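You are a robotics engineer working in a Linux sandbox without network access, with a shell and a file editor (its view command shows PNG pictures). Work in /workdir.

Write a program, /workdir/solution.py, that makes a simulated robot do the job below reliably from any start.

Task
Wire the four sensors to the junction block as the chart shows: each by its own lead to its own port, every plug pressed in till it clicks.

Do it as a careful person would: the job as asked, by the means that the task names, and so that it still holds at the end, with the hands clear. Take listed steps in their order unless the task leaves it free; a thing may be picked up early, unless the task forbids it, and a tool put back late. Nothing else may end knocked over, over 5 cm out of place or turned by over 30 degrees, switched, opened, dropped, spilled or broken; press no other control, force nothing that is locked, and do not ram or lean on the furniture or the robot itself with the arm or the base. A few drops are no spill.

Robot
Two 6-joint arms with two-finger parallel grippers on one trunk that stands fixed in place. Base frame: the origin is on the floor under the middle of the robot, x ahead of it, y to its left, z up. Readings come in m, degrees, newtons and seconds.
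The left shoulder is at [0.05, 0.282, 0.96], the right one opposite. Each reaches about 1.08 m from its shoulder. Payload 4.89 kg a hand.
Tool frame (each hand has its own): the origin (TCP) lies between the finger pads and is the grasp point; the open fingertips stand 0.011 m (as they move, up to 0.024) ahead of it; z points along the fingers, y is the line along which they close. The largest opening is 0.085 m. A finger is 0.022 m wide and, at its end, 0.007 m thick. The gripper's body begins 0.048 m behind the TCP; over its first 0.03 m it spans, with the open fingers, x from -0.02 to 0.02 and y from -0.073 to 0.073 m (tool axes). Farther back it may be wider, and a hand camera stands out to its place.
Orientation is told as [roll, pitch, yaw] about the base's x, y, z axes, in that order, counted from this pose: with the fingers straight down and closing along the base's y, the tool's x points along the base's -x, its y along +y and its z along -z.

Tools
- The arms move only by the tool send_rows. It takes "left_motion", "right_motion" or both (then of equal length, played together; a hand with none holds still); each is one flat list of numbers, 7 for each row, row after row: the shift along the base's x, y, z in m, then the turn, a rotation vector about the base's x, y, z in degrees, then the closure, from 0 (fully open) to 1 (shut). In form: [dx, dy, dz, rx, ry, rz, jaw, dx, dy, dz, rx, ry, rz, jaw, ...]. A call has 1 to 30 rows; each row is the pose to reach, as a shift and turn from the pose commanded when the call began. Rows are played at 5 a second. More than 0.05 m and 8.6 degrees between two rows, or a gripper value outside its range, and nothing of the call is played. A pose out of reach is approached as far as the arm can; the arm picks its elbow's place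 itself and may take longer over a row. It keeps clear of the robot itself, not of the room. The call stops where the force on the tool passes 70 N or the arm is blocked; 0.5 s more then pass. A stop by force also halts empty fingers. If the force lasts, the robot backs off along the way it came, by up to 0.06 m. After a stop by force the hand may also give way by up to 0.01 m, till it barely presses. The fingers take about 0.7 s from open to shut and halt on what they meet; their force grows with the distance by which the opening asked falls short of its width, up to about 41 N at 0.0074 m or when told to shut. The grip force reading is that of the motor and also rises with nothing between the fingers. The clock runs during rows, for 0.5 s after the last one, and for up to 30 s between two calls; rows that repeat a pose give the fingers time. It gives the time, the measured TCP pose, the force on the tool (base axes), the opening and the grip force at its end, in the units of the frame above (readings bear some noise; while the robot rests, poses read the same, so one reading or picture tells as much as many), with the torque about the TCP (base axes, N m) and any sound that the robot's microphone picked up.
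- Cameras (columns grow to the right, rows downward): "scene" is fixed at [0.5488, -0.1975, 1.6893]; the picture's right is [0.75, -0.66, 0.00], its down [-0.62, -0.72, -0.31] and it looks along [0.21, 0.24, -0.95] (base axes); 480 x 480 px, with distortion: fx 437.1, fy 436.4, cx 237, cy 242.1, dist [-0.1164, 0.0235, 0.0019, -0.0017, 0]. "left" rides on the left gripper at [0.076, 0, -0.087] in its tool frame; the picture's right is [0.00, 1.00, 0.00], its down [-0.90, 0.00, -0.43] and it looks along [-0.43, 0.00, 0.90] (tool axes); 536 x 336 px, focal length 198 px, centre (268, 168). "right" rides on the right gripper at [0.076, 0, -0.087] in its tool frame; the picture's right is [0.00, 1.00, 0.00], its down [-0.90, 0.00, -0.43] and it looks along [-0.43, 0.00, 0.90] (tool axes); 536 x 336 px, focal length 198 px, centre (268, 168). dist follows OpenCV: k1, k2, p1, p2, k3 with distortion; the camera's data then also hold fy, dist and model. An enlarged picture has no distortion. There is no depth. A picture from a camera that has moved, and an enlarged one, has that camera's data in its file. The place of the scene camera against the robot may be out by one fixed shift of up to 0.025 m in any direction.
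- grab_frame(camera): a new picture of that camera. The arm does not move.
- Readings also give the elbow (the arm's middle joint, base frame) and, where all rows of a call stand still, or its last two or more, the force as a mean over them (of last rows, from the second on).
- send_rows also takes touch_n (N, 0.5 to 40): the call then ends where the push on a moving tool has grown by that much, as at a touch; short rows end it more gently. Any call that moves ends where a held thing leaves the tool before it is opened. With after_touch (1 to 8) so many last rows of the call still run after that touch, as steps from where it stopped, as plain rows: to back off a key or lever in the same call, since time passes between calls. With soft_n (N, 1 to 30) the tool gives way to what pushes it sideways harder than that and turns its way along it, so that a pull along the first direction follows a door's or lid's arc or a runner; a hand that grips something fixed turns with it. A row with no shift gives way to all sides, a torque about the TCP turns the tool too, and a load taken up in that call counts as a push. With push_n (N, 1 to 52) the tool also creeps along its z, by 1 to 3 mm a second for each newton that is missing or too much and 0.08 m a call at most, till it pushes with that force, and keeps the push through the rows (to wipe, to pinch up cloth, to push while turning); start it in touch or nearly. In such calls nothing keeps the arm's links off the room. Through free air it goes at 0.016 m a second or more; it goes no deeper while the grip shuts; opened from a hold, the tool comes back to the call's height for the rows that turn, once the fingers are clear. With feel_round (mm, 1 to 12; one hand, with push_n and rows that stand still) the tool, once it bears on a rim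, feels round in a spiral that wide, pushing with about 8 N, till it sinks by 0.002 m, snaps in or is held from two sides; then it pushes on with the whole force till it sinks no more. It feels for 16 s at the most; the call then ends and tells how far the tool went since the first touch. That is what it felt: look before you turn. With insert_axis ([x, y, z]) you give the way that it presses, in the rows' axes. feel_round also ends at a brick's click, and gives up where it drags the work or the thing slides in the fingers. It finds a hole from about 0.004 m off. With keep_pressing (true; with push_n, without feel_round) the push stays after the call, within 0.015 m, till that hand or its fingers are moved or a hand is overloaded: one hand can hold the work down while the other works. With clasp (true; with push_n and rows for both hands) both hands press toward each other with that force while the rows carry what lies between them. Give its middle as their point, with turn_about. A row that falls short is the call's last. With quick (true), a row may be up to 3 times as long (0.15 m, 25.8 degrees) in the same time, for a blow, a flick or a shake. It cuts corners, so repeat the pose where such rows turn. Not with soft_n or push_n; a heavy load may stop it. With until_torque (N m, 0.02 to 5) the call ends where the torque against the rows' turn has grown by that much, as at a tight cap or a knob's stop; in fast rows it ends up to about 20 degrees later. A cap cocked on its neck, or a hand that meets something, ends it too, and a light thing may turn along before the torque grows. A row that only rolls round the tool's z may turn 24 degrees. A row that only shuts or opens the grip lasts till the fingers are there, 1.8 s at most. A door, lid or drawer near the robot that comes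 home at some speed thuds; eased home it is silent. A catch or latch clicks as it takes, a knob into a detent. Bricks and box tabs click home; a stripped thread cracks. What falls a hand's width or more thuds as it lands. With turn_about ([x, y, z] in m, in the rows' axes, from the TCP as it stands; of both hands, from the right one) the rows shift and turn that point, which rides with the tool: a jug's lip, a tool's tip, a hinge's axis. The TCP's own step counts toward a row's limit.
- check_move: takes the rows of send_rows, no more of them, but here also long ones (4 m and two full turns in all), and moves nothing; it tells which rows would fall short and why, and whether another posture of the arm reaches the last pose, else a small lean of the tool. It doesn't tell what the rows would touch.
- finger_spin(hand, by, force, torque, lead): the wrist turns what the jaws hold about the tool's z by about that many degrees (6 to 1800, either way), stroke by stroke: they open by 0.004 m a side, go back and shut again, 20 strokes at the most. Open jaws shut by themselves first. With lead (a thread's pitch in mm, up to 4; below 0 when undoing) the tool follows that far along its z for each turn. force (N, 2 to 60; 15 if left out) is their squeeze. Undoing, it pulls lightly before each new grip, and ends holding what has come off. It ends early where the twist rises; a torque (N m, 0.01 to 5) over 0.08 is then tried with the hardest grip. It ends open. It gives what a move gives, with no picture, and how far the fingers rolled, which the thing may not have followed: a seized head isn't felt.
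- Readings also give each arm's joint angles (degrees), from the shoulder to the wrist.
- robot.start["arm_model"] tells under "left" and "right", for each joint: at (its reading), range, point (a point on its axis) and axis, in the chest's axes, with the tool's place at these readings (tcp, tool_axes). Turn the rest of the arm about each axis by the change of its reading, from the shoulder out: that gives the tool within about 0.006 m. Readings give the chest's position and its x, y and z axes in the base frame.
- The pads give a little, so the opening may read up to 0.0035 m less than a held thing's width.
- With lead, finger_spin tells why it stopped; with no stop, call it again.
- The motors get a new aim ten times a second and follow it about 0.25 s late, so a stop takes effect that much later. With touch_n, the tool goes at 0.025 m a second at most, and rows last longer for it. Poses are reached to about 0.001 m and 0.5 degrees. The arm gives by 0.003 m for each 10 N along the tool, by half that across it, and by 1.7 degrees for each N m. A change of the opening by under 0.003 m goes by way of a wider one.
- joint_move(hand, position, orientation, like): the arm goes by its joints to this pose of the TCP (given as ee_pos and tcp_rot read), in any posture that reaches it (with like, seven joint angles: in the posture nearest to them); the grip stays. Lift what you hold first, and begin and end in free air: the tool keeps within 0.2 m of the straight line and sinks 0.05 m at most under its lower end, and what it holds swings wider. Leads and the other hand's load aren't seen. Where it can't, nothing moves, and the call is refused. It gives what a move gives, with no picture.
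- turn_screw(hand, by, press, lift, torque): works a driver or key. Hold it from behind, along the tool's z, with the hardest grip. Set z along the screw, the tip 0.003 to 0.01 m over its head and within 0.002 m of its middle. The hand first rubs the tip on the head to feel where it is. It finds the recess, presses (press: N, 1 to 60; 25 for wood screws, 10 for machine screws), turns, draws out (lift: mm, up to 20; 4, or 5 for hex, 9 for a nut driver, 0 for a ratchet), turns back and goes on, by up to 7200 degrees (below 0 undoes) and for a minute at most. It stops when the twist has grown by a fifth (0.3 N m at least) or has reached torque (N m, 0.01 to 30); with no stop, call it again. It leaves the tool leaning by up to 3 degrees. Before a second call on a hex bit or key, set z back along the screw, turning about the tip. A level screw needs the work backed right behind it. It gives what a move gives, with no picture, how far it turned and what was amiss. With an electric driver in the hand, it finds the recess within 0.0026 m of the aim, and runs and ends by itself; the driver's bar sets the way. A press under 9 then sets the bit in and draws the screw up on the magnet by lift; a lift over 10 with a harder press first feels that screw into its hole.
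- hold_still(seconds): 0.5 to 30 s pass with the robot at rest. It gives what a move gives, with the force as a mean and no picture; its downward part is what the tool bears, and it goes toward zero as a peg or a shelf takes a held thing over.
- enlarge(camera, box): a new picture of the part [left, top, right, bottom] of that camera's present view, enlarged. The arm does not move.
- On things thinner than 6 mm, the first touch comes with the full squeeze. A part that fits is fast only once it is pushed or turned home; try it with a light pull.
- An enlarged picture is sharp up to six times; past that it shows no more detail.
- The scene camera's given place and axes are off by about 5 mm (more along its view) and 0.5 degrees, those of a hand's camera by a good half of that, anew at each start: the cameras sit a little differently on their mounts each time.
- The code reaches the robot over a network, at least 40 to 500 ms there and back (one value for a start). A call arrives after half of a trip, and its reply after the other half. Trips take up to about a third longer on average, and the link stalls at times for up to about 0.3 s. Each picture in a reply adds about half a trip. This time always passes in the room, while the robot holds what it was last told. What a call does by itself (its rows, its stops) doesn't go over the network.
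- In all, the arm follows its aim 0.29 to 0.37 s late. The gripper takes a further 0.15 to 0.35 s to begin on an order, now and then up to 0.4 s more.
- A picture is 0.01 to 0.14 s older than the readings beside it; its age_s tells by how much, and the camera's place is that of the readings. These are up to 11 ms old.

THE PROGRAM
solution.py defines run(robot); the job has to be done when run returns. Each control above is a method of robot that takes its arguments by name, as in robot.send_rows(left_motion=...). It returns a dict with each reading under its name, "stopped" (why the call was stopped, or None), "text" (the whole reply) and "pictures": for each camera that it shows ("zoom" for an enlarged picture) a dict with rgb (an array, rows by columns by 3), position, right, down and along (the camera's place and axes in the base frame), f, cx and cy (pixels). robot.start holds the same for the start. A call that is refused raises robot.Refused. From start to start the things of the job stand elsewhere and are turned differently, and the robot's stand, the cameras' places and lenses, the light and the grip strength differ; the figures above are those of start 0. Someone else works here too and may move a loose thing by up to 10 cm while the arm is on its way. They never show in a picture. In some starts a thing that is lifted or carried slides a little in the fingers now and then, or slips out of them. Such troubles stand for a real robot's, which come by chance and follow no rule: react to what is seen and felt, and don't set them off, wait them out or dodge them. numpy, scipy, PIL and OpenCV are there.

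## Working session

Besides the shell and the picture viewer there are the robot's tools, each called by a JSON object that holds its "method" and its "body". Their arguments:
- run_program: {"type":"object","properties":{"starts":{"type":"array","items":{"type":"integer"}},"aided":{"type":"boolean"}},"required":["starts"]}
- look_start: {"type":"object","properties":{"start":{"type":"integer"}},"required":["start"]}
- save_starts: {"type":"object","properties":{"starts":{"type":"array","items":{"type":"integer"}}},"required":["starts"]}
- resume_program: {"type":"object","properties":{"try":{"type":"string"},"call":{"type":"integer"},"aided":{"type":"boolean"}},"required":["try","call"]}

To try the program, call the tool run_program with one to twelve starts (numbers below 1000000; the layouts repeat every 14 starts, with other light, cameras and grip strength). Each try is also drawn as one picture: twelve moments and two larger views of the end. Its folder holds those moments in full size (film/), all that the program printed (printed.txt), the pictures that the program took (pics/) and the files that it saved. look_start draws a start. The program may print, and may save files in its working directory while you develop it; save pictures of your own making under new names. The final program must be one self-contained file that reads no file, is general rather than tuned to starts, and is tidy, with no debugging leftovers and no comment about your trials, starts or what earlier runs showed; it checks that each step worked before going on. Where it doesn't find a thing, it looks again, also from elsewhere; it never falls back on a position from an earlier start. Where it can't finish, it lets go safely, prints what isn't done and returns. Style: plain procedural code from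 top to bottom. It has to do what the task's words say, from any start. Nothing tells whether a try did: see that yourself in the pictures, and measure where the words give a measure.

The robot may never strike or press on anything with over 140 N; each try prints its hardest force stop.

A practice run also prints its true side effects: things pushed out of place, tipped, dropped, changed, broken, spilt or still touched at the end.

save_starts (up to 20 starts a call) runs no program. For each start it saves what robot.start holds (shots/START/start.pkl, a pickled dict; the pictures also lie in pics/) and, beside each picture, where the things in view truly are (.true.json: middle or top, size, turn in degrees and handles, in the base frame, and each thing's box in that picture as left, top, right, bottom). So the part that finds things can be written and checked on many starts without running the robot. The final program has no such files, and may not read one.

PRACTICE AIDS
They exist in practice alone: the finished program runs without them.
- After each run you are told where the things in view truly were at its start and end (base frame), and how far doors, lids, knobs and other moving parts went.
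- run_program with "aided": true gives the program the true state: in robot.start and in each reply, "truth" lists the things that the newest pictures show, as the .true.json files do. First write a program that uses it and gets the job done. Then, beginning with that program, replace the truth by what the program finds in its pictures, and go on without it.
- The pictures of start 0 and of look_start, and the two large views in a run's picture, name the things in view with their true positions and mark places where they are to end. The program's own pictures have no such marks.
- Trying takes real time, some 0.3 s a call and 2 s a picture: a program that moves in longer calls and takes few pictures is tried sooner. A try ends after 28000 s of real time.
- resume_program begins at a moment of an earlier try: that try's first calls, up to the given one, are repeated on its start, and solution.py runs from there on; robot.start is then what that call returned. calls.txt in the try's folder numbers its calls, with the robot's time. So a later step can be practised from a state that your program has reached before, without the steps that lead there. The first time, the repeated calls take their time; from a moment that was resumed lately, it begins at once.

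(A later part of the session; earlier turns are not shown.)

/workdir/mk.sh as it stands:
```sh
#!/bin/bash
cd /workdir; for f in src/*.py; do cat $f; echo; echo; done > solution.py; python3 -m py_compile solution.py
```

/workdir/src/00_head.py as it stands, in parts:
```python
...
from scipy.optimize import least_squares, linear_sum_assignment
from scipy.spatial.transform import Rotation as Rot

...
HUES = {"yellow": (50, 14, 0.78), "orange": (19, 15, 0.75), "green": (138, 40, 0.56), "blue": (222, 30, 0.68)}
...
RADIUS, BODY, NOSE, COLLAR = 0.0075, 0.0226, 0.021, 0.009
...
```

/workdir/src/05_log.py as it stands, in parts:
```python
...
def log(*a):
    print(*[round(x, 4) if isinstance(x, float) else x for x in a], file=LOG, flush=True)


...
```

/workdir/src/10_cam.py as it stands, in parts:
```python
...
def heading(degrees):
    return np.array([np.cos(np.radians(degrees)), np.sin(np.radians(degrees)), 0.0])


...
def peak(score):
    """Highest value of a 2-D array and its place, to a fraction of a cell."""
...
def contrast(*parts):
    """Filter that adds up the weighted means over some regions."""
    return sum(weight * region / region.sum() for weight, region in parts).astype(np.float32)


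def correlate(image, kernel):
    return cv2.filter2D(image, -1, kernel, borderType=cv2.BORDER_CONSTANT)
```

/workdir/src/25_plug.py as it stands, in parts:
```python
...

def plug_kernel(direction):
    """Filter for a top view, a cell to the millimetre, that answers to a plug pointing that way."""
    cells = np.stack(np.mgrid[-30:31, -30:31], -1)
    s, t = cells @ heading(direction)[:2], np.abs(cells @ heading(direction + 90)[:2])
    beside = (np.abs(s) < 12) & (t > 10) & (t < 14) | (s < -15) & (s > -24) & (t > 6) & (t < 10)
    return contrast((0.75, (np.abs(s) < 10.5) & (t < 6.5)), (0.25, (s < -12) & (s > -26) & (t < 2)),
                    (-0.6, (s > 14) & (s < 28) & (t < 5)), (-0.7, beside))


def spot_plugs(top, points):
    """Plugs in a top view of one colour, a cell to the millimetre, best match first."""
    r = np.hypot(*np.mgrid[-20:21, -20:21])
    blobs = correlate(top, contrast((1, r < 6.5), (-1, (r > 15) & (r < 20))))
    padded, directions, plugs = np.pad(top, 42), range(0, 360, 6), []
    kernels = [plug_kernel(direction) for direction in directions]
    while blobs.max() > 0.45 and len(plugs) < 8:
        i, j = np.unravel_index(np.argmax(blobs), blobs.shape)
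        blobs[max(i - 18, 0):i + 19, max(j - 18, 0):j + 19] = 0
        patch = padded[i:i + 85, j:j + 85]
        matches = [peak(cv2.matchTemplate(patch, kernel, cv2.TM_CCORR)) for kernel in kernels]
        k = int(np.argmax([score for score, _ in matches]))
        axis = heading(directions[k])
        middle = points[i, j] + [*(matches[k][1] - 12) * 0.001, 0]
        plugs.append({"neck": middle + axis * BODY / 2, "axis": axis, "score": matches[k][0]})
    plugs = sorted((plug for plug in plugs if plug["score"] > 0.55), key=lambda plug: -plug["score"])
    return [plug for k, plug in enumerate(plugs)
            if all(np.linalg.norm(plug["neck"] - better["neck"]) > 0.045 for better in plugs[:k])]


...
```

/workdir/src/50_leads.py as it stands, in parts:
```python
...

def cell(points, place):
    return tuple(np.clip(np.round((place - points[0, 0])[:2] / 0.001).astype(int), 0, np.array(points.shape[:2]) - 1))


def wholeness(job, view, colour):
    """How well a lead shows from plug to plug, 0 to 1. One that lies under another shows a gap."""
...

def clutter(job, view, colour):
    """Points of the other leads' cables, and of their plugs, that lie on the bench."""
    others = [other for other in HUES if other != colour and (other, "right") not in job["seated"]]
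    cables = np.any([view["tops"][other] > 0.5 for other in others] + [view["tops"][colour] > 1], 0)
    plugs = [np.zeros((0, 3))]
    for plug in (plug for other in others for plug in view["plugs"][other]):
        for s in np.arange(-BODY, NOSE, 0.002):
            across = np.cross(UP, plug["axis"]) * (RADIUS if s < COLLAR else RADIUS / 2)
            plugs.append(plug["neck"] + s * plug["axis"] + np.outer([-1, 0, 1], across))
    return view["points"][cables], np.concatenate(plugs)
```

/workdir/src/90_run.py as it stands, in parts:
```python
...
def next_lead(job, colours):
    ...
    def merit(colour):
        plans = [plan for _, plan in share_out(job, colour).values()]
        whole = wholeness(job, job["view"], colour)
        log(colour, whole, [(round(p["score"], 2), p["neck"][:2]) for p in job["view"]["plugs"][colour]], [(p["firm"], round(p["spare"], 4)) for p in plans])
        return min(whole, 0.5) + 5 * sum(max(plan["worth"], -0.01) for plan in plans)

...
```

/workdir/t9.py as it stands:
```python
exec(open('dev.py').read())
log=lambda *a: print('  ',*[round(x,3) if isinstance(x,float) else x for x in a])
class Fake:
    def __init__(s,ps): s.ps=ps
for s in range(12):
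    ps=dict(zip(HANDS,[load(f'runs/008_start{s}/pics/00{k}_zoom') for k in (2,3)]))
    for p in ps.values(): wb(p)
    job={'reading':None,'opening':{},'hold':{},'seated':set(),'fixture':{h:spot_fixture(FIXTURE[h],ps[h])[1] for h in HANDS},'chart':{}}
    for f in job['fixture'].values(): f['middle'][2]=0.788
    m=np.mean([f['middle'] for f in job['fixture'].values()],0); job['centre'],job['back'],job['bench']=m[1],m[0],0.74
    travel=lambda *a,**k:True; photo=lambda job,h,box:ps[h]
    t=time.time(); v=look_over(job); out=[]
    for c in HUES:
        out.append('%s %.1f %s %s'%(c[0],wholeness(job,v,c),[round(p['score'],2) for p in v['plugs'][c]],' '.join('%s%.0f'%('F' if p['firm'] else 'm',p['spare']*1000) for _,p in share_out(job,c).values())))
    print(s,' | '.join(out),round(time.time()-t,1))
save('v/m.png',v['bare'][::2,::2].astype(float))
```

View /workdir/v/m.png

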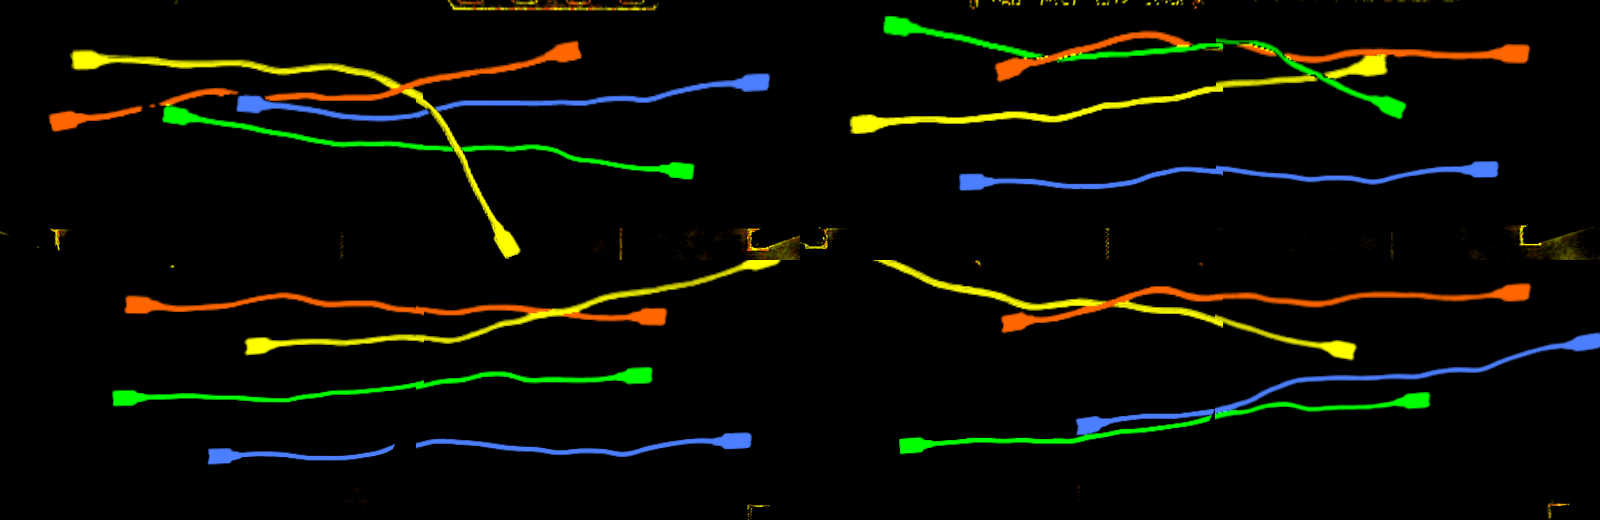

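```bash
cd /workdir && python3 - <<'E'
s=open('src/25_plug.py').read()
a=s.index('def plug_kernel'); b=s.index('    plugs = sorted((plug')
s=s[:a]+'''def plug_kernel(direction):
    """Filter for a top view in cells of 2 mm that answers to a plug pointing that way."""
    cells = np.stack(np.mgrid[-30:32, -30:32], -1) - 0.5
    s, t = cells @ heading(direction)[:2], np.abs(cells @ heading(direction + 90)[:2])
    beside = (np.abs(s) < 12) & (t > 10) & (t < 14) | (s < -15) & (s > -24) & (t > 6) & (t < 10)
    kernel = contrast((0.75, (np.abs(s) < 10.5) & (t < 6.5)), (0.25, (s < -12) & (s > -26) & (t < 2)),
                      (-0.6, (s > 14) & (s < 28) & (t < 5)), (-0.7, beside))
    return kernel.reshape(31, 2, 31, 2).sum((1, 3))


def spot_plugs(top, points):
    """Plugs in a top view of one colour, a cell to the millimetre, best match first."""
    top, points = cv2.blur(top, (3, 3))[::2, ::2], points[::2, ::2]
    r = 2 * np.hypot(*np.mgrid[-10:11, -10:11])
    blobs = correlate(top, contrast((1, r < 6.5), (-1, (r > 15) & (r < 20))))
    padded, directions, plugs = np.pad(top, 21), range(0, 360, 6), []
    kernels = np.array([plug_kernel(direction) for direction in directions])
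    while blobs.max() > 0.45 and len(plugs) < 12:
        i, j = np.unravel_index(np.argmax(blobs), blobs.shape)
        blobs[max(i - 9, 0):i + 10, max(j - 9, 0):j + 10] = 0
        windows = np.lib.stride_tricks.sliding_window_view(padded[i:i + 43, j:j + 43], (31, 31))
        scores = np.tensordot(kernels, windows, ((1, 2), (2, 3)))
        k = int(np.argmax(scores.max((1, 2))))
        score, place = peak(scores[k])
        axis = heading(directions[k])
        plugs.append({"neck": points[i, j] + [*(place - 6) * 0.002, 0] + axis * BODY / 2, "axis": axis, "score": score})
'''+s[b:]
open('src/25_plug.py','w').write(s)
s=open('src/50_leads.py').read()
a=s.index('def cell('); b=s.index('def clutter')
s=s[:a]+'''def breaks(view, colour):
    """Places where a lead is hidden on its way from one plug to the other."""
    labels = ndimage.label(view["tops"][colour] > 0.25, np.ones((3, 3)))[0]
    shown = (labels > 0) & (np.bincount(labels.ravel())[labels] > 30)
    points, pieces = view["points"][shown], labels[shown]
    if len(view["plugs"][colour]) < 2 or not len(points):
        return []
    first, last = (pieces[cKDTree(points).query(plug["neck"] - plug["axis"] * BODY / 2)[1]]
                   for plug in view["plugs"][colour])
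    joined, places = pieces == first, []
    while not joined[pieces == last].any():
        distances, nearest = cKDTree(points[joined]).query(points[~joined])
        k = np.argmin(distances)
        places.append((points[~joined][k] + points[joined][nearest[k]]) / 2)
        joined |= pieces == pieces[~joined][k]
    return places


def burden(view, colour):
    """How much of other leads would be lifted with this one: the lengths that have to slide off it."""
    total = 0.0
    for place in breaks(view, colour):
        about = np.linalg.norm(view["points"] - place, axis=-1) < 0.004
        shades = {other: view["tops"][other][about].mean() for other in HUES if other != colour}
        other = max(shades, key=shades.get)
        if shades[other] > 0.15:
            total += min([np.linalg.norm(plug["neck"] - place) for plug in view["plugs"][other]], default=0)
    return total


'''+s[b:]
open('src/50_leads.py','w').write(s)
s=open('src/00_head.py').read()
s=s.replace('from scipy.spatial.transform','from scipy.spatial import cKDTree\nfrom scipy.spatial.transform')
open('src/00_head.py','w').write(s)
s=open('src/90_run.py').read()
s=s.replace('whole = wholeness(job, job["view"], colour)','whole = burden(job["view"], colour)').replace('return min(whole, 0.5) + 5 * sum(max(plan["worth"], -0.01) for plan in plans)','return 3 * sum(max(plan["worth"], -0.01) for plan in plans) - whole - 0.1 * (len(plans) < 2)')
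open('src/90_run.py','w').write(s)
s=open('t9.py').read().replace("wholeness(job,v,c)","burden(v,c)").replace("'%s %.1f","'%s %.2f")
open('t9.py','w').write(s)
E
OMP_NUM_THREADS=1 python3 t9.py; ./mk.sh
```

```text
0 y 0.00 [0.96, 0.95] F1 F-10 | o 0.35 [0.97, 0.96] F24 m24 | g 0.00 [0.96, 0.95] F1 F2 | b 0.00 [0.96, 0.95] F24 F24 1.9
1 y 0.00 [0.97, 0.95] F24 F0 | o 0.00 [0.96, 0.95] F24 F9 | g 0.00 [0.95, 0.95] m24 F20 | b 0.00 [0.96, 0.95] F4 F24 1.1
2 y 0.00 [0.95, 0.95] F11 F16 | o 0.00 [0.95, 0.94] F24 m-1 | g 0.00 [0.95, 0.94] F24 F8 | b 0.00 [0.95, 0.95] F24 F24 1.4
3 y 0.00 [0.94, 0.94] F21 F17 | o 0.09 [0.96, 0.96] F9 F12 | g 0.00 [0.97, 0.95] F24 F20 | b 0.00 [0.97, 0.95] F24 F24 1.3
4 y 0.00 [0.97, 0.96] F5 F3 | o 0.00 [0.97, 0.97] F4 F5 | g 0.29 [0.97, 0.95] m24 F17 | b 0.05 [0.97, 0.96] F24 F24 1.3
5 y 0.18 [0.97, 0.93] F24 F24 | o 0.02 [0.97, 0.95] F24 F3 | g 0.12 [0.97, 0.96] m24 F24 | b 0.17 [0.97, 0.96] F4 F24 1.6
6 y 0.00 [0.96, 0.95] m3 F8 | o 0.05 [0.96, 0.93] F24 F6 | g 0.00 [0.97, 0.91] m3 F8 | b 0.00 [0.95, 0.95] F24 F24 1.6
7 y 0.00 [0.97, 0.93] F24 F7 | o 0.00 [0.96, 0.95] F24 m-1 | g 0.43 [0.96, 0.95] F6 m24 | b 0.00 [0.96, 0.96] F24 F24 1.4
8 y 0.09 [0.95, 0.94] F24 m6 | o 0.33 [0.96, 0.95] m23 F12 | g 0.05 [0.96, 0.95] F24 F15 | b 0.00 [0.98, 0.97] F24 F24 1.7
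9 y 0.00 [0.94, 0.94] F22 F18 | o 0.23 [0.96, 0.96] F10 F3 | g 0.00 [0.97, 0.95] F24 F24 | b 0.00 [0.96, 0.94] F24 F24 1.4
10 y 0.11 [0.94, 0.94] F24 F6 | o 0.00 [0.94, 0.94] m17 F10 | g 0.00 [0.96, 0.93] F24 F3 | b 0.00 [0.96, 0.96] m24 F24 1.4
11 y 0.00 [0.97, 0.97] m24 F6 | o 0.30 [0.97, 0.96] F1 F3 | g 0.00 [0.97, 0.97] F24 F24 | b 0.24 [0.97, 0.95] F24 F20 1.4
```

{"method": "run_program", "body": {"starts": [0,5,8], "aided": true}}

```text
start 0: the program ran to its end; ended at 774 s after 369 calls; force stops 0; side effects: none; picture: runs/013_start0/film.png
truly, at the start (base frame, m): yellow lead middle [0.736, -0.018, 0.744]; yellow plug middle [0.722, 0.242, 0.747], turned 54.0 degrees; yellow plug middle [0.726, -0.277, 0.747], turned 50.0 degrees; blue lead middle [0.625, -0.013, 0.743]; blue plug middle [0.629, 0.247, 0.747], turned 55.0 degrees; blue plug middle [0.622, -0.273, 0.747], turned 35.0 degrees; orange lead middle [0.708, 0.07, 0.745]; orange plug middle [0.745, 0.326, 0.747], turned -1.0 degrees; orange plug middle [0.633, -0.179, 0.748], turned -180.0 degrees; green lead middle [0.681, 0.011, 0.744]; green plug middle [0.693, 0.269, 0.747], turned 172.0 degrees; green plug middle [0.705, -0.248, 0.747], turned 8.0 degrees
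truly, at the end (base frame, m): yellow lead middle [0.839, 0.022, 0.897]; yellow plug middle [0.835, 0.212, 0.803], turned 3.0 degrees; yellow plug middle [0.835, -0.162, 0.803], turned 178.0 degrees; blue lead middle [0.866, 0.054, 0.93]; blue plug middle [0.835, 0.161, 0.803], turned -1.0 degrees; blue plug middle [0.835, -0.058, 0.803], turned -179.0 degrees; orange lead middle [0.757, 0.408, 0.744]; orange plug middle [0.798, 0.66, 0.743], turned -175.0 degrees; orange plug middle [0.753, 0.149, 0.748], turned 0.0 degrees; green lead middle [0.869, -0.033, 0.931]; green plug middle [0.835, 0.057, 0.803], turned -17.0 degrees; green plug middle [0.835, -0.109, 0.803], turned -167.0 degrees
Not done: the orange lead is not plugged into the sensors.
Not done: the orange lead is not plugged into the block.

start 5: the program ran to its end; ended at 622 s after 357 calls; force stops 0; side effects: sl yellow lead a on the floor; sl yellow lead b on the floor; picture: runs/013_start5/film.png
truly, at the start (base frame, m): yellow lead middle [0.758, 0.04, 0.745]; yellow plug middle [0.794, 0.287, 0.747], turned 60.0 degrees; yellow plug middle [0.611, -0.138, 0.729], turned -153.0 degrees; blue lead middle [0.755, -0.133, 0.743]; blue plug middle [0.752, 0.127, 0.747], turned 45.0 degrees; blue plug middle [0.775, -0.393, 0.747], turned 42.0 degrees; orange lead middle [0.766, 0.051, 0.744]; orange plug middle [0.734, 0.308, 0.747], turned 54.0 degrees; orange plug middle [0.806, -0.205, 0.747], turned 56.0 degrees; green lead middle [0.713, -0.06, 0.743]; green plug middle [0.741, 0.199, 0.747], turned 42.0 degrees; green plug middle [0.686, -0.318, 0.747], turned 40.0 degrees
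truly, at the end (base frame, m): yellow lead middle [0.54, 0.634, 0.004]; yellow plug middle [0.322, 0.755, 0.008], turned 49.0 degrees; yellow plug middle [0.789, 0.621, 0.008], turned -72.0 degrees; blue lead middle [0.898, 0.004, 0.935]; blue plug middle [0.885, 0.111, 0.803], turned -1.0 degrees; blue plug middle [0.884, -0.107, 0.803], turned 178.0 degrees; orange lead middle [0.912, -0.091, 0.907]; orange plug middle [0.885, 0.059, 0.803], turned 29.0 degrees; orange plug middle [0.885, -0.263, 0.803], turned 180.0 degrees; green lead middle [0.9, -0.085, 0.936]; green plug middle [0.885, 0.007, 0.803], turned 4.0 degrees; green plug middle [0.885, -0.159, 0.803], turned -177.0 degrees
Not done: the yellow lead is not plugged into the sensors.
Not done: the yellow lead is not plugged into the block.

start 8: the program ran to its end; ended at 1199 s after 497 calls; force stops 0; side effects: none; picture: runs/013_start8/film.png
truly, at the start (base frame, m): yellow lead middle [0.756, 0.001, 0.743]; yellow plug middle [0.732, 0.26, 0.747], turned 58.0 degrees; yellow plug middle [0.787, -0.258, 0.747], turned 83.0 degrees; blue lead middle [0.679, -0.107, 0.743]; blue plug middle [0.675, 0.153, 0.747], turned 56.0 degrees; blue plug middle [0.684, -0.366, 0.747], turned 37.0 degrees; orange lead middle [0.806, -0.137, 0.743]; orange plug middle [0.785, 0.117, 0.748], turned -126.0 degrees; orange plug middle [0.797, -0.397, 0.747], turned 45.0 degrees; green lead middle [0.802, -0.029, 0.745]; green plug middle [0.831, 0.227, 0.747], turned 38.0 degrees; green plug middle [0.743, -0.276, 0.748], turned -114.0 degrees
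truly, at the end (base frame, m): yellow lead middle [0.888, -0.076, 0.898]; yellow plug middle [0.885, 0.113, 0.803], turned -1.0 degrees; yellow plug middle [0.884, -0.261, 0.803], turned -178.0 degrees; blue lead middle [0.946, -0.039, 0.909]; blue plug middle [0.886, 0.061, 0.803], turned -29.0 degrees; blue plug middle [0.884, -0.157, 0.803], turned 180.0 degrees; orange lead middle [0.78, -0.428, 0.746]; orange plug middle [0.816, -0.174, 0.75], turned -147.0 degrees; orange plug middle [0.714, -0.679, 0.747], turned -14.0 degrees; green lead middle [0.869, -0.169, 0.809]; green plug middle [0.885, -0.044, 0.803], turned -1.0 degrees; green plug middle [0.885, -0.209, 0.803], turned 178.0 degrees
Not done: the orange lead is not plugged into the sensors.
Not done: the orange lead is not plugged into the block.
```

```bash
cd /workdir; cat > sm.py <<'E'
import sys,re,glob,numpy as np
# one line per lead: events only
for d in sorted(glob.glob('/workdir/runs/%s_start*'%sys.argv[1]),key=lambda d:int(d.split('start')[1])):
    if len(sys.argv)>2 and d.split('start')[1] not in sys.argv[2:]: continue
    out=d.split('/')[-1]+':'
    for l in open(d+'/log.txt'):
        w=l.split()
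        if not w: continue
        if w[0]=='=====': out+='\n  '+w[1]+':'
        elif w[0] in('left','right') and len(w)==2: out+=' %s-%s'%(w[0][0].upper(),w[1])
        elif w[0]=='plan' and w[1]=='False': out+=' (move)'
        elif w[0]=='gap': out+=' GAP'+w[2]
        elif w[0]=='set': out+=' setdown'
        elif w[0]=='drawn': out+=' drawn'
        elif w[0]=='feel': out+=' feel'
        elif w[0]=='press': out+=' press' if 'snap' in l else ' press?'
        elif w[0]=='travel:' and 'changed by as much' not in l and 'the force on the tool changed' not in l: out+=' STOP['+l.strip()[8:90]+']'
        elif w[0]=='hold':
            m=re.search(r'\[(.*?)\] tilt (\S+) est (\S+)',l)
            if m:
                v=[float(x) for x in m.group(1).split()]
                if max(map(abs,v))>1.9 or int(m.group(2))>3: out+=' SLID%s t%s'%(v,m.group(2))
        elif w[0]=='stands':
            v=[float(x) for x in re.search(r'\[(.*?)\]',l).group(1).split()]
            out+=(' ' if 'stand' in out.split('\n')[-1] else '\n  stand ')+'%s%s %.1f/%.2f'%(w[1][0],w[2][0].upper(),v[2]*1000,float(w[-1]))
        if 'pop' in l or 'thud' in l: out+=' POP/THUD'
    print(out)
    p=open(d+'/printed.txt').read().strip()
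    if p: print('  PRINTED',p[-600:])
E
python3 sm.py 013
```

```text
013_start0:
  blue: L-held STOP[ ['right hand out of reach, approached as far as the arm can: row 7 (row 7: the ar] R-missed R-held press press
  green: L-held STOP[ ['right hand out of reach, approached as far as the arm can: row 8 (row 8: the ar] R-missed R-held press press
  yellow: L-held STOP[ ['right hand out of reach, approached as far as the arm can: row 8 (row 8: the ar] R-missed R-held feel press? feel press
  orange: L-held STOP[ ['right hand out of reach, approached as far as the arm can: row 9 (row 9: the ar] R-missed R-cramped drawn R-cramped drawn (move) R-held setdown (move) R-cramped drawn R-cramped drawn R-missed drawn R-cramped drawn R-cramped drawn setdown
  stand yL -0.4/0.91 gL -0.4/1.00 bL -0.4/1.00 yR -0.7/1.00 gR -0.5/1.00 bR -0.7/1.00
  orange: R-missed (move) L-cramped L-held STOP[ ['right hand out of reach, approached as far as the arm can: row 17 (row 17: join] R-missed R-cramped drawn R-cramped drawn R-missed R-cramped drawn R-cramped drawn R-missed setdown
  stand yL -0.0/0.91 gL -0.1/1.00 bL -0.0/0.97 yR -0.4/1.00 gR -0.2/0.97 bR -0.5/1.00
  orange: (move) L-missed R-missed L-held STOP[ ['right hand out of reach, approached as far as the arm can: row 16 (row 16: join] R-missed R-missed drawn STOP[ ['right hand out of reach, approached as far as the arm can: row 10 (row 10: join] R-cramped drawn R-missed STOP[ ['right hand out of reach, approached as far as the arm can: row 10 (row 10: join] R-cramped drawn STOP[ ['right hand out of reach, approached as far as the arm can: row 9 (row 9: joint ] R-cramped drawn R-missed setdown
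  stand yL -0.3/0.91 gL -0.4/1.00 bL -0.4/1.00 yR -0.5/1.00 gR -0.2/0.97 bR -0.4/1.00
  PRINTED Not done: the orange lead is not plugged into the sensors.
Not done: the orange lead is not plugged into the block.
013_start5:
  orange: L-held STOP[ ['right hand out of reach, approached as far as the arm can: row 10 (row 10: the ] R-missed R-held SLID[-0.3, 0.2, 0.8] t6 feel press? SLID[-1.8, 0.1, -3.6] t3 feel press? SLID[-2.4, -0.0, -2.9] t1 feel press? setdown L-held press press
  yellow: L-held STOP[ ['right hand out of reach, approached as far as the arm can: row 10 (row 10: the ] R-missed R-missed R-missed drawn R-missed R-missed R-missed drawn R-missed R-missed setdown
  green: L-held STOP[ ['right hand out of reach, approached as far as the arm can: row 8 (row 8: the ar] R-missed R-held SLID[0.4, 0.1, 1.8] t5 feel press press
  blue: L-held STOP[ ['right hand out of reach, approached as far as the arm can: row 6 (row 6: the ar] R-missed R-held press SLID[-0.9, -0.6, 0.6] t6 feel press
  stand oL 0.1/1.00 gL 0.4/1.00 bL -0.0/0.97 oR -0.3/1.00 gR -0.5/1.00 bR -0.5/1.00
  yellow: L-missed R-missed L-missed R-missed L-missed R-missed L-missed R-missed L-missed R-missed L-missed R-missed L-missed R-missed L-missed
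  stand oL 0.0/1.00 gL 0.3/1.00 bL -0.0/0.97 oR -0.3/1.00 gR -0.5/1.00 bR -0.6/1.00
  yellow: L-missed R-missed L-missed R-missed L-missed R-missed L-missed R-missed L-missed R-missed L-missed R-missed L-missed R-missed L-missed
  stand oL 0.0/0.97 gL 0.4/1.00 bL 0.0/0.97 oR -0.2/1.00 gR -0.5/1.00 bR -0.6/1.00
  PRINTED Not done: the yellow lead is not plugged into the sensors.
Not done: the yellow lead is not plugged into the block.
013_start8:
  blue: L-held STOP[ ['right hand out of reach, approached as far as the arm can: row 7 (row 7: the ar] R-missed R-held feel SLID[-1.5, -0.1, -6.3] t6 feel SLID[-2.5, 0.2, -5.9] t6 feel press? setdown L-held feel press? SLID[-2.5, -0.2, -6.1] t9 feel press? SLID[-2.7, 0.3, -6.7] t10 feel press? setdown L-missed L-held feel SLID[-3.0, -0.2, -7.5] t8 feel press? SLID[-2.7, 0.2, -6.8] t10 press? setdown L-held press feel press
  green: L-held STOP[ ['right hand out of reach, approached as far as the arm can: row 10 (row 10: the ] R-missed R-held SLID[-0.4, 0.2, 0.8] t6 feel press feel press
  yellow: L-held STOP[ ['right hand out of reach, approached as far as the arm can: row 10 (row 10: the ] R-missed R-held press feel press? SLID[-0.6, 0.2, -4.7] t4 feel SLID[-0.1, 0.1, -5.5] t3 feel press
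  orange: R-held (move) L-cramped drawn (move) L-cramped drawn L-cramped drawn L-cramped drawn L-cramped drawn L-missed drawn L-cramped drawn L-cramped drawn setdown
  stand yL 0.0/0.91 gL -0.3/1.00 bL 0.5/1.00 yR -0.7/1.00 gR -0.4/0.94 bR -0.7/0.97
  orange: R-held L-cramped drawn L-cramped drawn L-missed drawn L-cramped drawn L-cramped drawn L-missed drawn L-cramped drawn L-cramped drawn setdown
  stand yL -0.2/0.91 gL -0.6/1.00 bL 0.2/0.91 yR -0.7/1.00 gR -0.5/0.91 bR -0.9/1.00
  orange: R-held L-cramped drawn L-cramped drawn L-missed drawn (move) L-cramped drawn L-cramped drawn L-missed drawn L-cramped drawn L-cramped drawn setdown
  stand yL 0.4/0.91 gL -0.1/0.97 bL 0.6/1.00 yR -0.4/1.00 gR -0.3/0.88 bR -0.5/1.00
  PRINTED Not done: the orange lead is not plugged into the sensors.
Not done: the orange lead is not plugged into the block.
```

```bash
cd /workdir && cat mk.sh && wc -l src/*.py && cat src/00_head.py src/05_log.py src/10_cam.py src/20_fix.py
```

```text
#!/bin/bash
cd /workdir; for f in src/*.py; do cat $f; echo; echo; done > solution.py; python3 -m py_compile solution.py
   38 src/00_head.py
   45 src/05_log.py
   75 src/10_cam.py
   74 src/20_fix.py
   98 src/25_plug.py
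   86 src/30_move.py
   58 src/40_survey.py
  109 src/50_leads.py
  209 src/60_grasp.py
  155 src/70_insert.py
  101 src/90_run.py
 1048 total
import cv2
import numpy as np
from scipy import ndimage
from scipy.optimize import least_squares, linear_sum_assignment
from scipy.spatial import cKDTree
from scipy.spatial.transform import Rotation as Rot

HANDS = ("left", "right")
OTHER = {"left": "right", "right": "left"}
SIDE = {"left": 1, "right": -1}
FIXTURE = {"left": "sensors", "right": "block"}
UP = np.array([0.0, 0.0, 1.0])
# Hue, its tolerance and saturation of each lead's colour.
HUES = {"yellow": (50, 14, 0.78), "orange": (19, 15, 0.75), "green": (138, 40, 0.56), "blue": (222, 30, 0.68)}

# The parts, in metres.
PITCH = 0.052
LABEL_OFFSET = 0.024
SOCKET_RISE = 0.048
RADIUS, BODY, NOSE, COLLAR = 0.0075, 0.0226, 0.021, 0.009
# Boxes about a fixture's middle: from and to along its back, half width, height over the bench.
SHAPES = {"sensors": [(-0.043, 0.12, 0.118, 0.007), (-0.018, 0.04, 0.096, 0.048), (0.036, 0.12, 0.118, 0.07)],
          "block": [(-0.037, 0.019, 0.104, 0.048), (-0.02, 0.005, 0.121, 0.01), (0.019, 0.06, 0.095, 0.03)]}
SOCKET_HEIGHTS = (0.74, 0.84)
WORK_LOW, WORK_HIGH = np.array([0.5, -0.75]), np.array([1.1, 0.75])

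# The hands, in their tool frames.
DOWN_AXES = np.diag([-1.0, 1.0, -1.0])
FINGER_HEEL, FINGER_TOE = np.array([-0.011, 0.0, 0.0235]), np.array([0.011, 0.0, 0.0235])
CAMERA_PLACE = np.array([0.076, 0.0, -0.087])
VIEW_RAY = np.array([-0.206, 0.0, 0.979])
VIEW_BOX = (134, 36, 402, 204)
WIDE_BOX = (108, 0, 428, 200)
HOVER_BOX = (179, 118, 357, 230)
HOLD_BOX = (210, 172, 326, 244)
YAW_RANGE = {"left": (-175, 135), "right": (-135, 175)}
ROW_BOX = (168, 58, 368, 183)
NEAT_HOLD = {"neck": np.array([0.0068, 0.0, 0.0247]), "axis": np.array([0.866, 0.0, 0.5])}
#DEBUG<
np.set_printoptions(precision=4, suppress=True, linewidth=200)
LOG = open("log.txt", "w")


def log(*a):
    print(*[round(x, 4) if isinstance(x, float) else x for x in a], file=LOG, flush=True)


def brief(r):
    return [l[:80] for l in r["text"].split("\n") if not l.startswith(("t:", "left_", "right_", "chest", "left joints", "right joints"))]


def state(job, hand):
    r = job["reading"]
    return "t%.0f p%s r%s F%s gap%s %s %s" % (r["t"], r[hand + "_ee_pos"], r[hand + "_tcp_rot"], r.get(hand + "_mean force", r[hand + "_wrist_force"]), r[hand + "_finger_gap"], (r["stopped"] or "")[:50], brief(r) or "")


def note_truth(job, reply):
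    if "truth" in reply:
        job["truth"] = reply["truth"]


def true_miss(job, colour, plug):
    mid = plug["neck"] - 0.006 * plug["axis"]
    ts = [np.array(t["centre"]) for t in job.get("truth", []) if t["name"] == colour + " plug"]
    return "" if not ts else "miss%s" % np.round(1000 * (mid - min(ts, key=lambda t: np.linalg.norm(t - mid))), 1)


def true_hold(job, hand):
    hold = job["hold"][hand]
    place, axes = tool_pose(job, hand)
    ts = [t for t in job.get("truth", []) if t["name"] == hold["colour"] + " plug"]
    if not ts:
        return ""
    t = min(ts, key=lambda t: np.linalg.norm(t["centre"] - place))
    d = (t["centre"] - place) @ axes - (hold["neck"] - 0.006 * hold["axis"])
    a = hold["axis"]
    return "true-est a,y,n %s tilt %s est %.0f" % (np.round(1000 * np.array([d @ a, d[1], d @ [a[2], 0, -a[0]]]), 1), t.get("tilt"), np.degrees(np.arccos((axes @ a)[2])))


def dump(job):
    import pickle
    pickle.dump({k: v for k, v in job.items() if k not in ("robot", "reading")}, open("job.pkl", "wb"))
#DEBUG>
# ---------------------------------------------------------------- pictures

def unit(v):
    v = np.asarray(v, float)
    return v / np.linalg.norm(v)


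def heading(degrees):
    return np.array([np.cos(np.radians(degrees)), np.sin(np.radians(degrees)), 0.0])


def camera_pose(pic, mount):
    """Place and axes (right, down, along as columns) of a camera, given its mount's error."""
    axes = np.array([pic["right"], pic["down"], pic["along"]], float).T
    return pic["position"] + axes @ mount[:3], axes @ Rot.from_rotvec(mount[3:]).as_matrix()


def project(pic, points):
    """Pixels (column, row) of points in the base frame."""
    q = (np.asarray(points, float) - pic["eye"]) @ pic["axes"]
    xy = q[..., :2] / np.maximum(q[..., 2:], 1e-3)
    return pic["f"] * xy + [pic["cx"] - 0.5, pic["cy"] - 0.5]


def sight(pic, pixels):
    """Directions in the base frame in which these pixels look."""
    xy = (np.asarray(pixels, float) - [pic["cx"] - 0.5, pic["cy"] - 0.5]) / pic["f"]
    return np.concatenate([xy, np.ones_like(xy[..., :1])], -1) @ pic["axes"].T


def sample(image, pixels, outside=0.0):
    pixels = np.asarray(pixels, np.float32)
    return cv2.remap(image, pixels[..., 0], pixels[..., 1], cv2.INTER_LINEAR,
                     borderMode=cv2.BORDER_CONSTANT, borderValue=(outside,) * 4)


def grid(corner, u, v, shape):
    """Points corner + i * u + j * v."""
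    i, j = np.mgrid[:shape[0], :shape[1]]
    return np.asarray(corner, float) + i[..., None] * np.asarray(u) + j[..., None] * np.asarray(v)


def level_grid(low, high, z, step):
    shape = np.ceil((np.asarray(high[:2]) - low[:2]) / step).astype(int)
    return grid([low[0], low[1], z], [step, 0, 0], [0, step, 0], shape)


def tint(rgb, colour):
    """How clearly each pixel has the colour of that lead, from 0 to 1, whatever the light."""
    hsv = cv2.cvtColor(rgb, cv2.COLOR_RGB2HSV)
    hue, width, saturation = HUES[colour]
    off = np.abs((hsv[..., 0] - hue + 180) % 360 - 180)
    return (np.clip((width - off) / 4 + 0.5, 0, 1) * np.clip(hsv[..., 1] / saturation / 0.4 - 1, 0, 1)
            * np.clip((hsv[..., 2] - 0.02) / 0.03, 0, 1))


def peak(score):
    """Highest value of a 2-D array and its place, to a fraction of a cell."""
    i, j = np.unravel_index(np.argmax(score), score.shape)
    place = np.array([i, j], float)
    for k, line in enumerate((score[:, j], score[i])):
        n = int(place[k])
        if 0 < n < len(line) - 1:
            a, b, c = line[n - 1:n + 2]
            place[k] += 0.5 * (a - c) / min(a - 2 * b + c, -1e-9)
    return float(score[i, j]), place


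def contrast(*parts):
    """Filter that adds up the weighted means over some regions."""
    return sum(weight * region / region.sum() for weight, region in parts).astype(np.float32)


def correlate(image, kernel):
    return cv2.filter2D(image, -1, kernel, borderType=cv2.BORDER_CONSTANT)
# ---------------------------------------------------------------- sensors and junction block
# A fixture is {"middle", "yaw"}: the middle of its four sockets and the direction of its back.

def sockets(fixture):
    """The four sockets of a fixture, from left to right."""
    return fixture["middle"] + np.outer([1.5, 0.5, -0.5, -1.5], PITCH * heading(fixture["yaw"] + 90))


def spot_fixture(kind, pic):
    """Rough place of a fixture in one picture, with the score of the match.

    The sensors show as a row of four yellow squares, the block as four white labels on black.
    """
    step, best = 0.002, (0.0, None)
    back, across = np.mgrid[-16:17, -16:17] * step
    r = np.hypot(back, across)
    if kind == "sensors":
        feature, offset = tint(pic["rgb"], "yellow"), 0.0
        gaps = (np.abs(across) > 0.021) & (back > 0.005) & (back < 0.016)
        behind = (np.abs(across) < 0.014) & (back > 0.019) & (back < 0.027)
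        kernel = contrast((1.1, (r > 0.006) & (r < 0.016)), (-0.5, gaps), (-0.8, behind))
    else:
        feature, offset = np.clip((pic["rgb"].min(-1) - 0.2) / 0.25, 0, 1), LABEL_OFFSET
        kernel = contrast((1.2, r < 0.009), (-2.5, (r > 0.014) & (r < 0.03) & (back > 0.004)))
    for z in np.arange(*SOCKET_HEIGHTS, 0.012):
        points = level_grid(WORK_LOW, WORK_HIGH, z, step)
        one = np.maximum(correlate(sample(feature, project(pic, points), outside=0.5), kernel), 0)
        for yaw in range(-30, 31, 2):
            marks = sockets({"middle": -offset * heading(yaw), "yaw": yaw})
            shifts = np.round(marks[:, :2] / step).astype(int)
            score, place = peak(sum(np.roll(one, -shift, (0, 1)) for shift in shifts) / 4)
            if score > best[0]:
                best = score, {"middle": points[0, 0] + [*(place * step), 0], "yaw": float(yaw)}
    return best


def see_sockets(kind, fixture, pic, reach):
    """Pixels of the rims of a fixture's sockets in a near picture, as {socket: pixel}."""
    step, n = 0.00025, int((reach + 0.009) / 0.00025)
    r = np.hypot(*np.mgrid[-32:33, -32:33]) * step
    if kind == "sensors":
        feature = tint(pic["rgb"], "yellow")
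        kernel = contrast((1, (r > 0.0055) & (r < 0.0068)), (-1, (r > 0.0035) & (r < 0.0052)))
    else:
        feature = np.log(pic["rgb"].mean(-1) + 0.05)
        rim = np.abs(r - 0.0051)
        kernel = contrast((2, rim < 0.0004), (-2, (rim > 0.0008) & (rim < 0.0016)))
    found = {}
    for k, socket in enumerate(sockets(fixture)):
        corner = socket - [n * step, n * step, 0]
        pixels = project(pic, grid(corner, [step, 0, 0], [0, step, 0], (2 * n + 1, 2 * n + 1)))
        if pixels.min() < 0 or np.any(pixels.max((0, 1)) > np.array(feature.shape[::-1]) - 1):
            continue
        score, place = peak(correlate(sample(feature, pixels), kernel)[32:-32, 32:-32])
        if score > (0.5 if kind == "sensors" else 0.15):
            found[k] = project(pic, corner + [*((place + 32) * step), 0])
    return found


def adjust(fixture, views, mount):
    """Fit a fixture's place and the error of the camera's mount to the rims seen in several views."""
    def misses(x):
        points = sockets({"middle": x[:3], "yaw": x[3]})
        rows = []
        for pic, found in views:
            eye, axes = camera_pose(pic, x[4:])
            pixels = project(dict(pic, eye=eye, axes=axes), points)
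            rows += [(pixels[k] - pixel) / 0.4 for k, pixel in found.items()]
        return np.concatenate(rows + [x[4:7] / 0.004, x[7:] / 0.008])

    fit = least_squares(misses, [*fixture["middle"], fixture["yaw"], *mount], loss="soft_l1",
                        x_scale=[0.001] * 3 + [0.3] + [0.001] * 3 + [0.003] * 3)
    pixel_error = 0.4 * np.median(np.abs(fit.fun[:-6]))
    return {"middle": fit.x[:3], "yaw": fit.x[3]}, fit.x[4:], pixel_error
```

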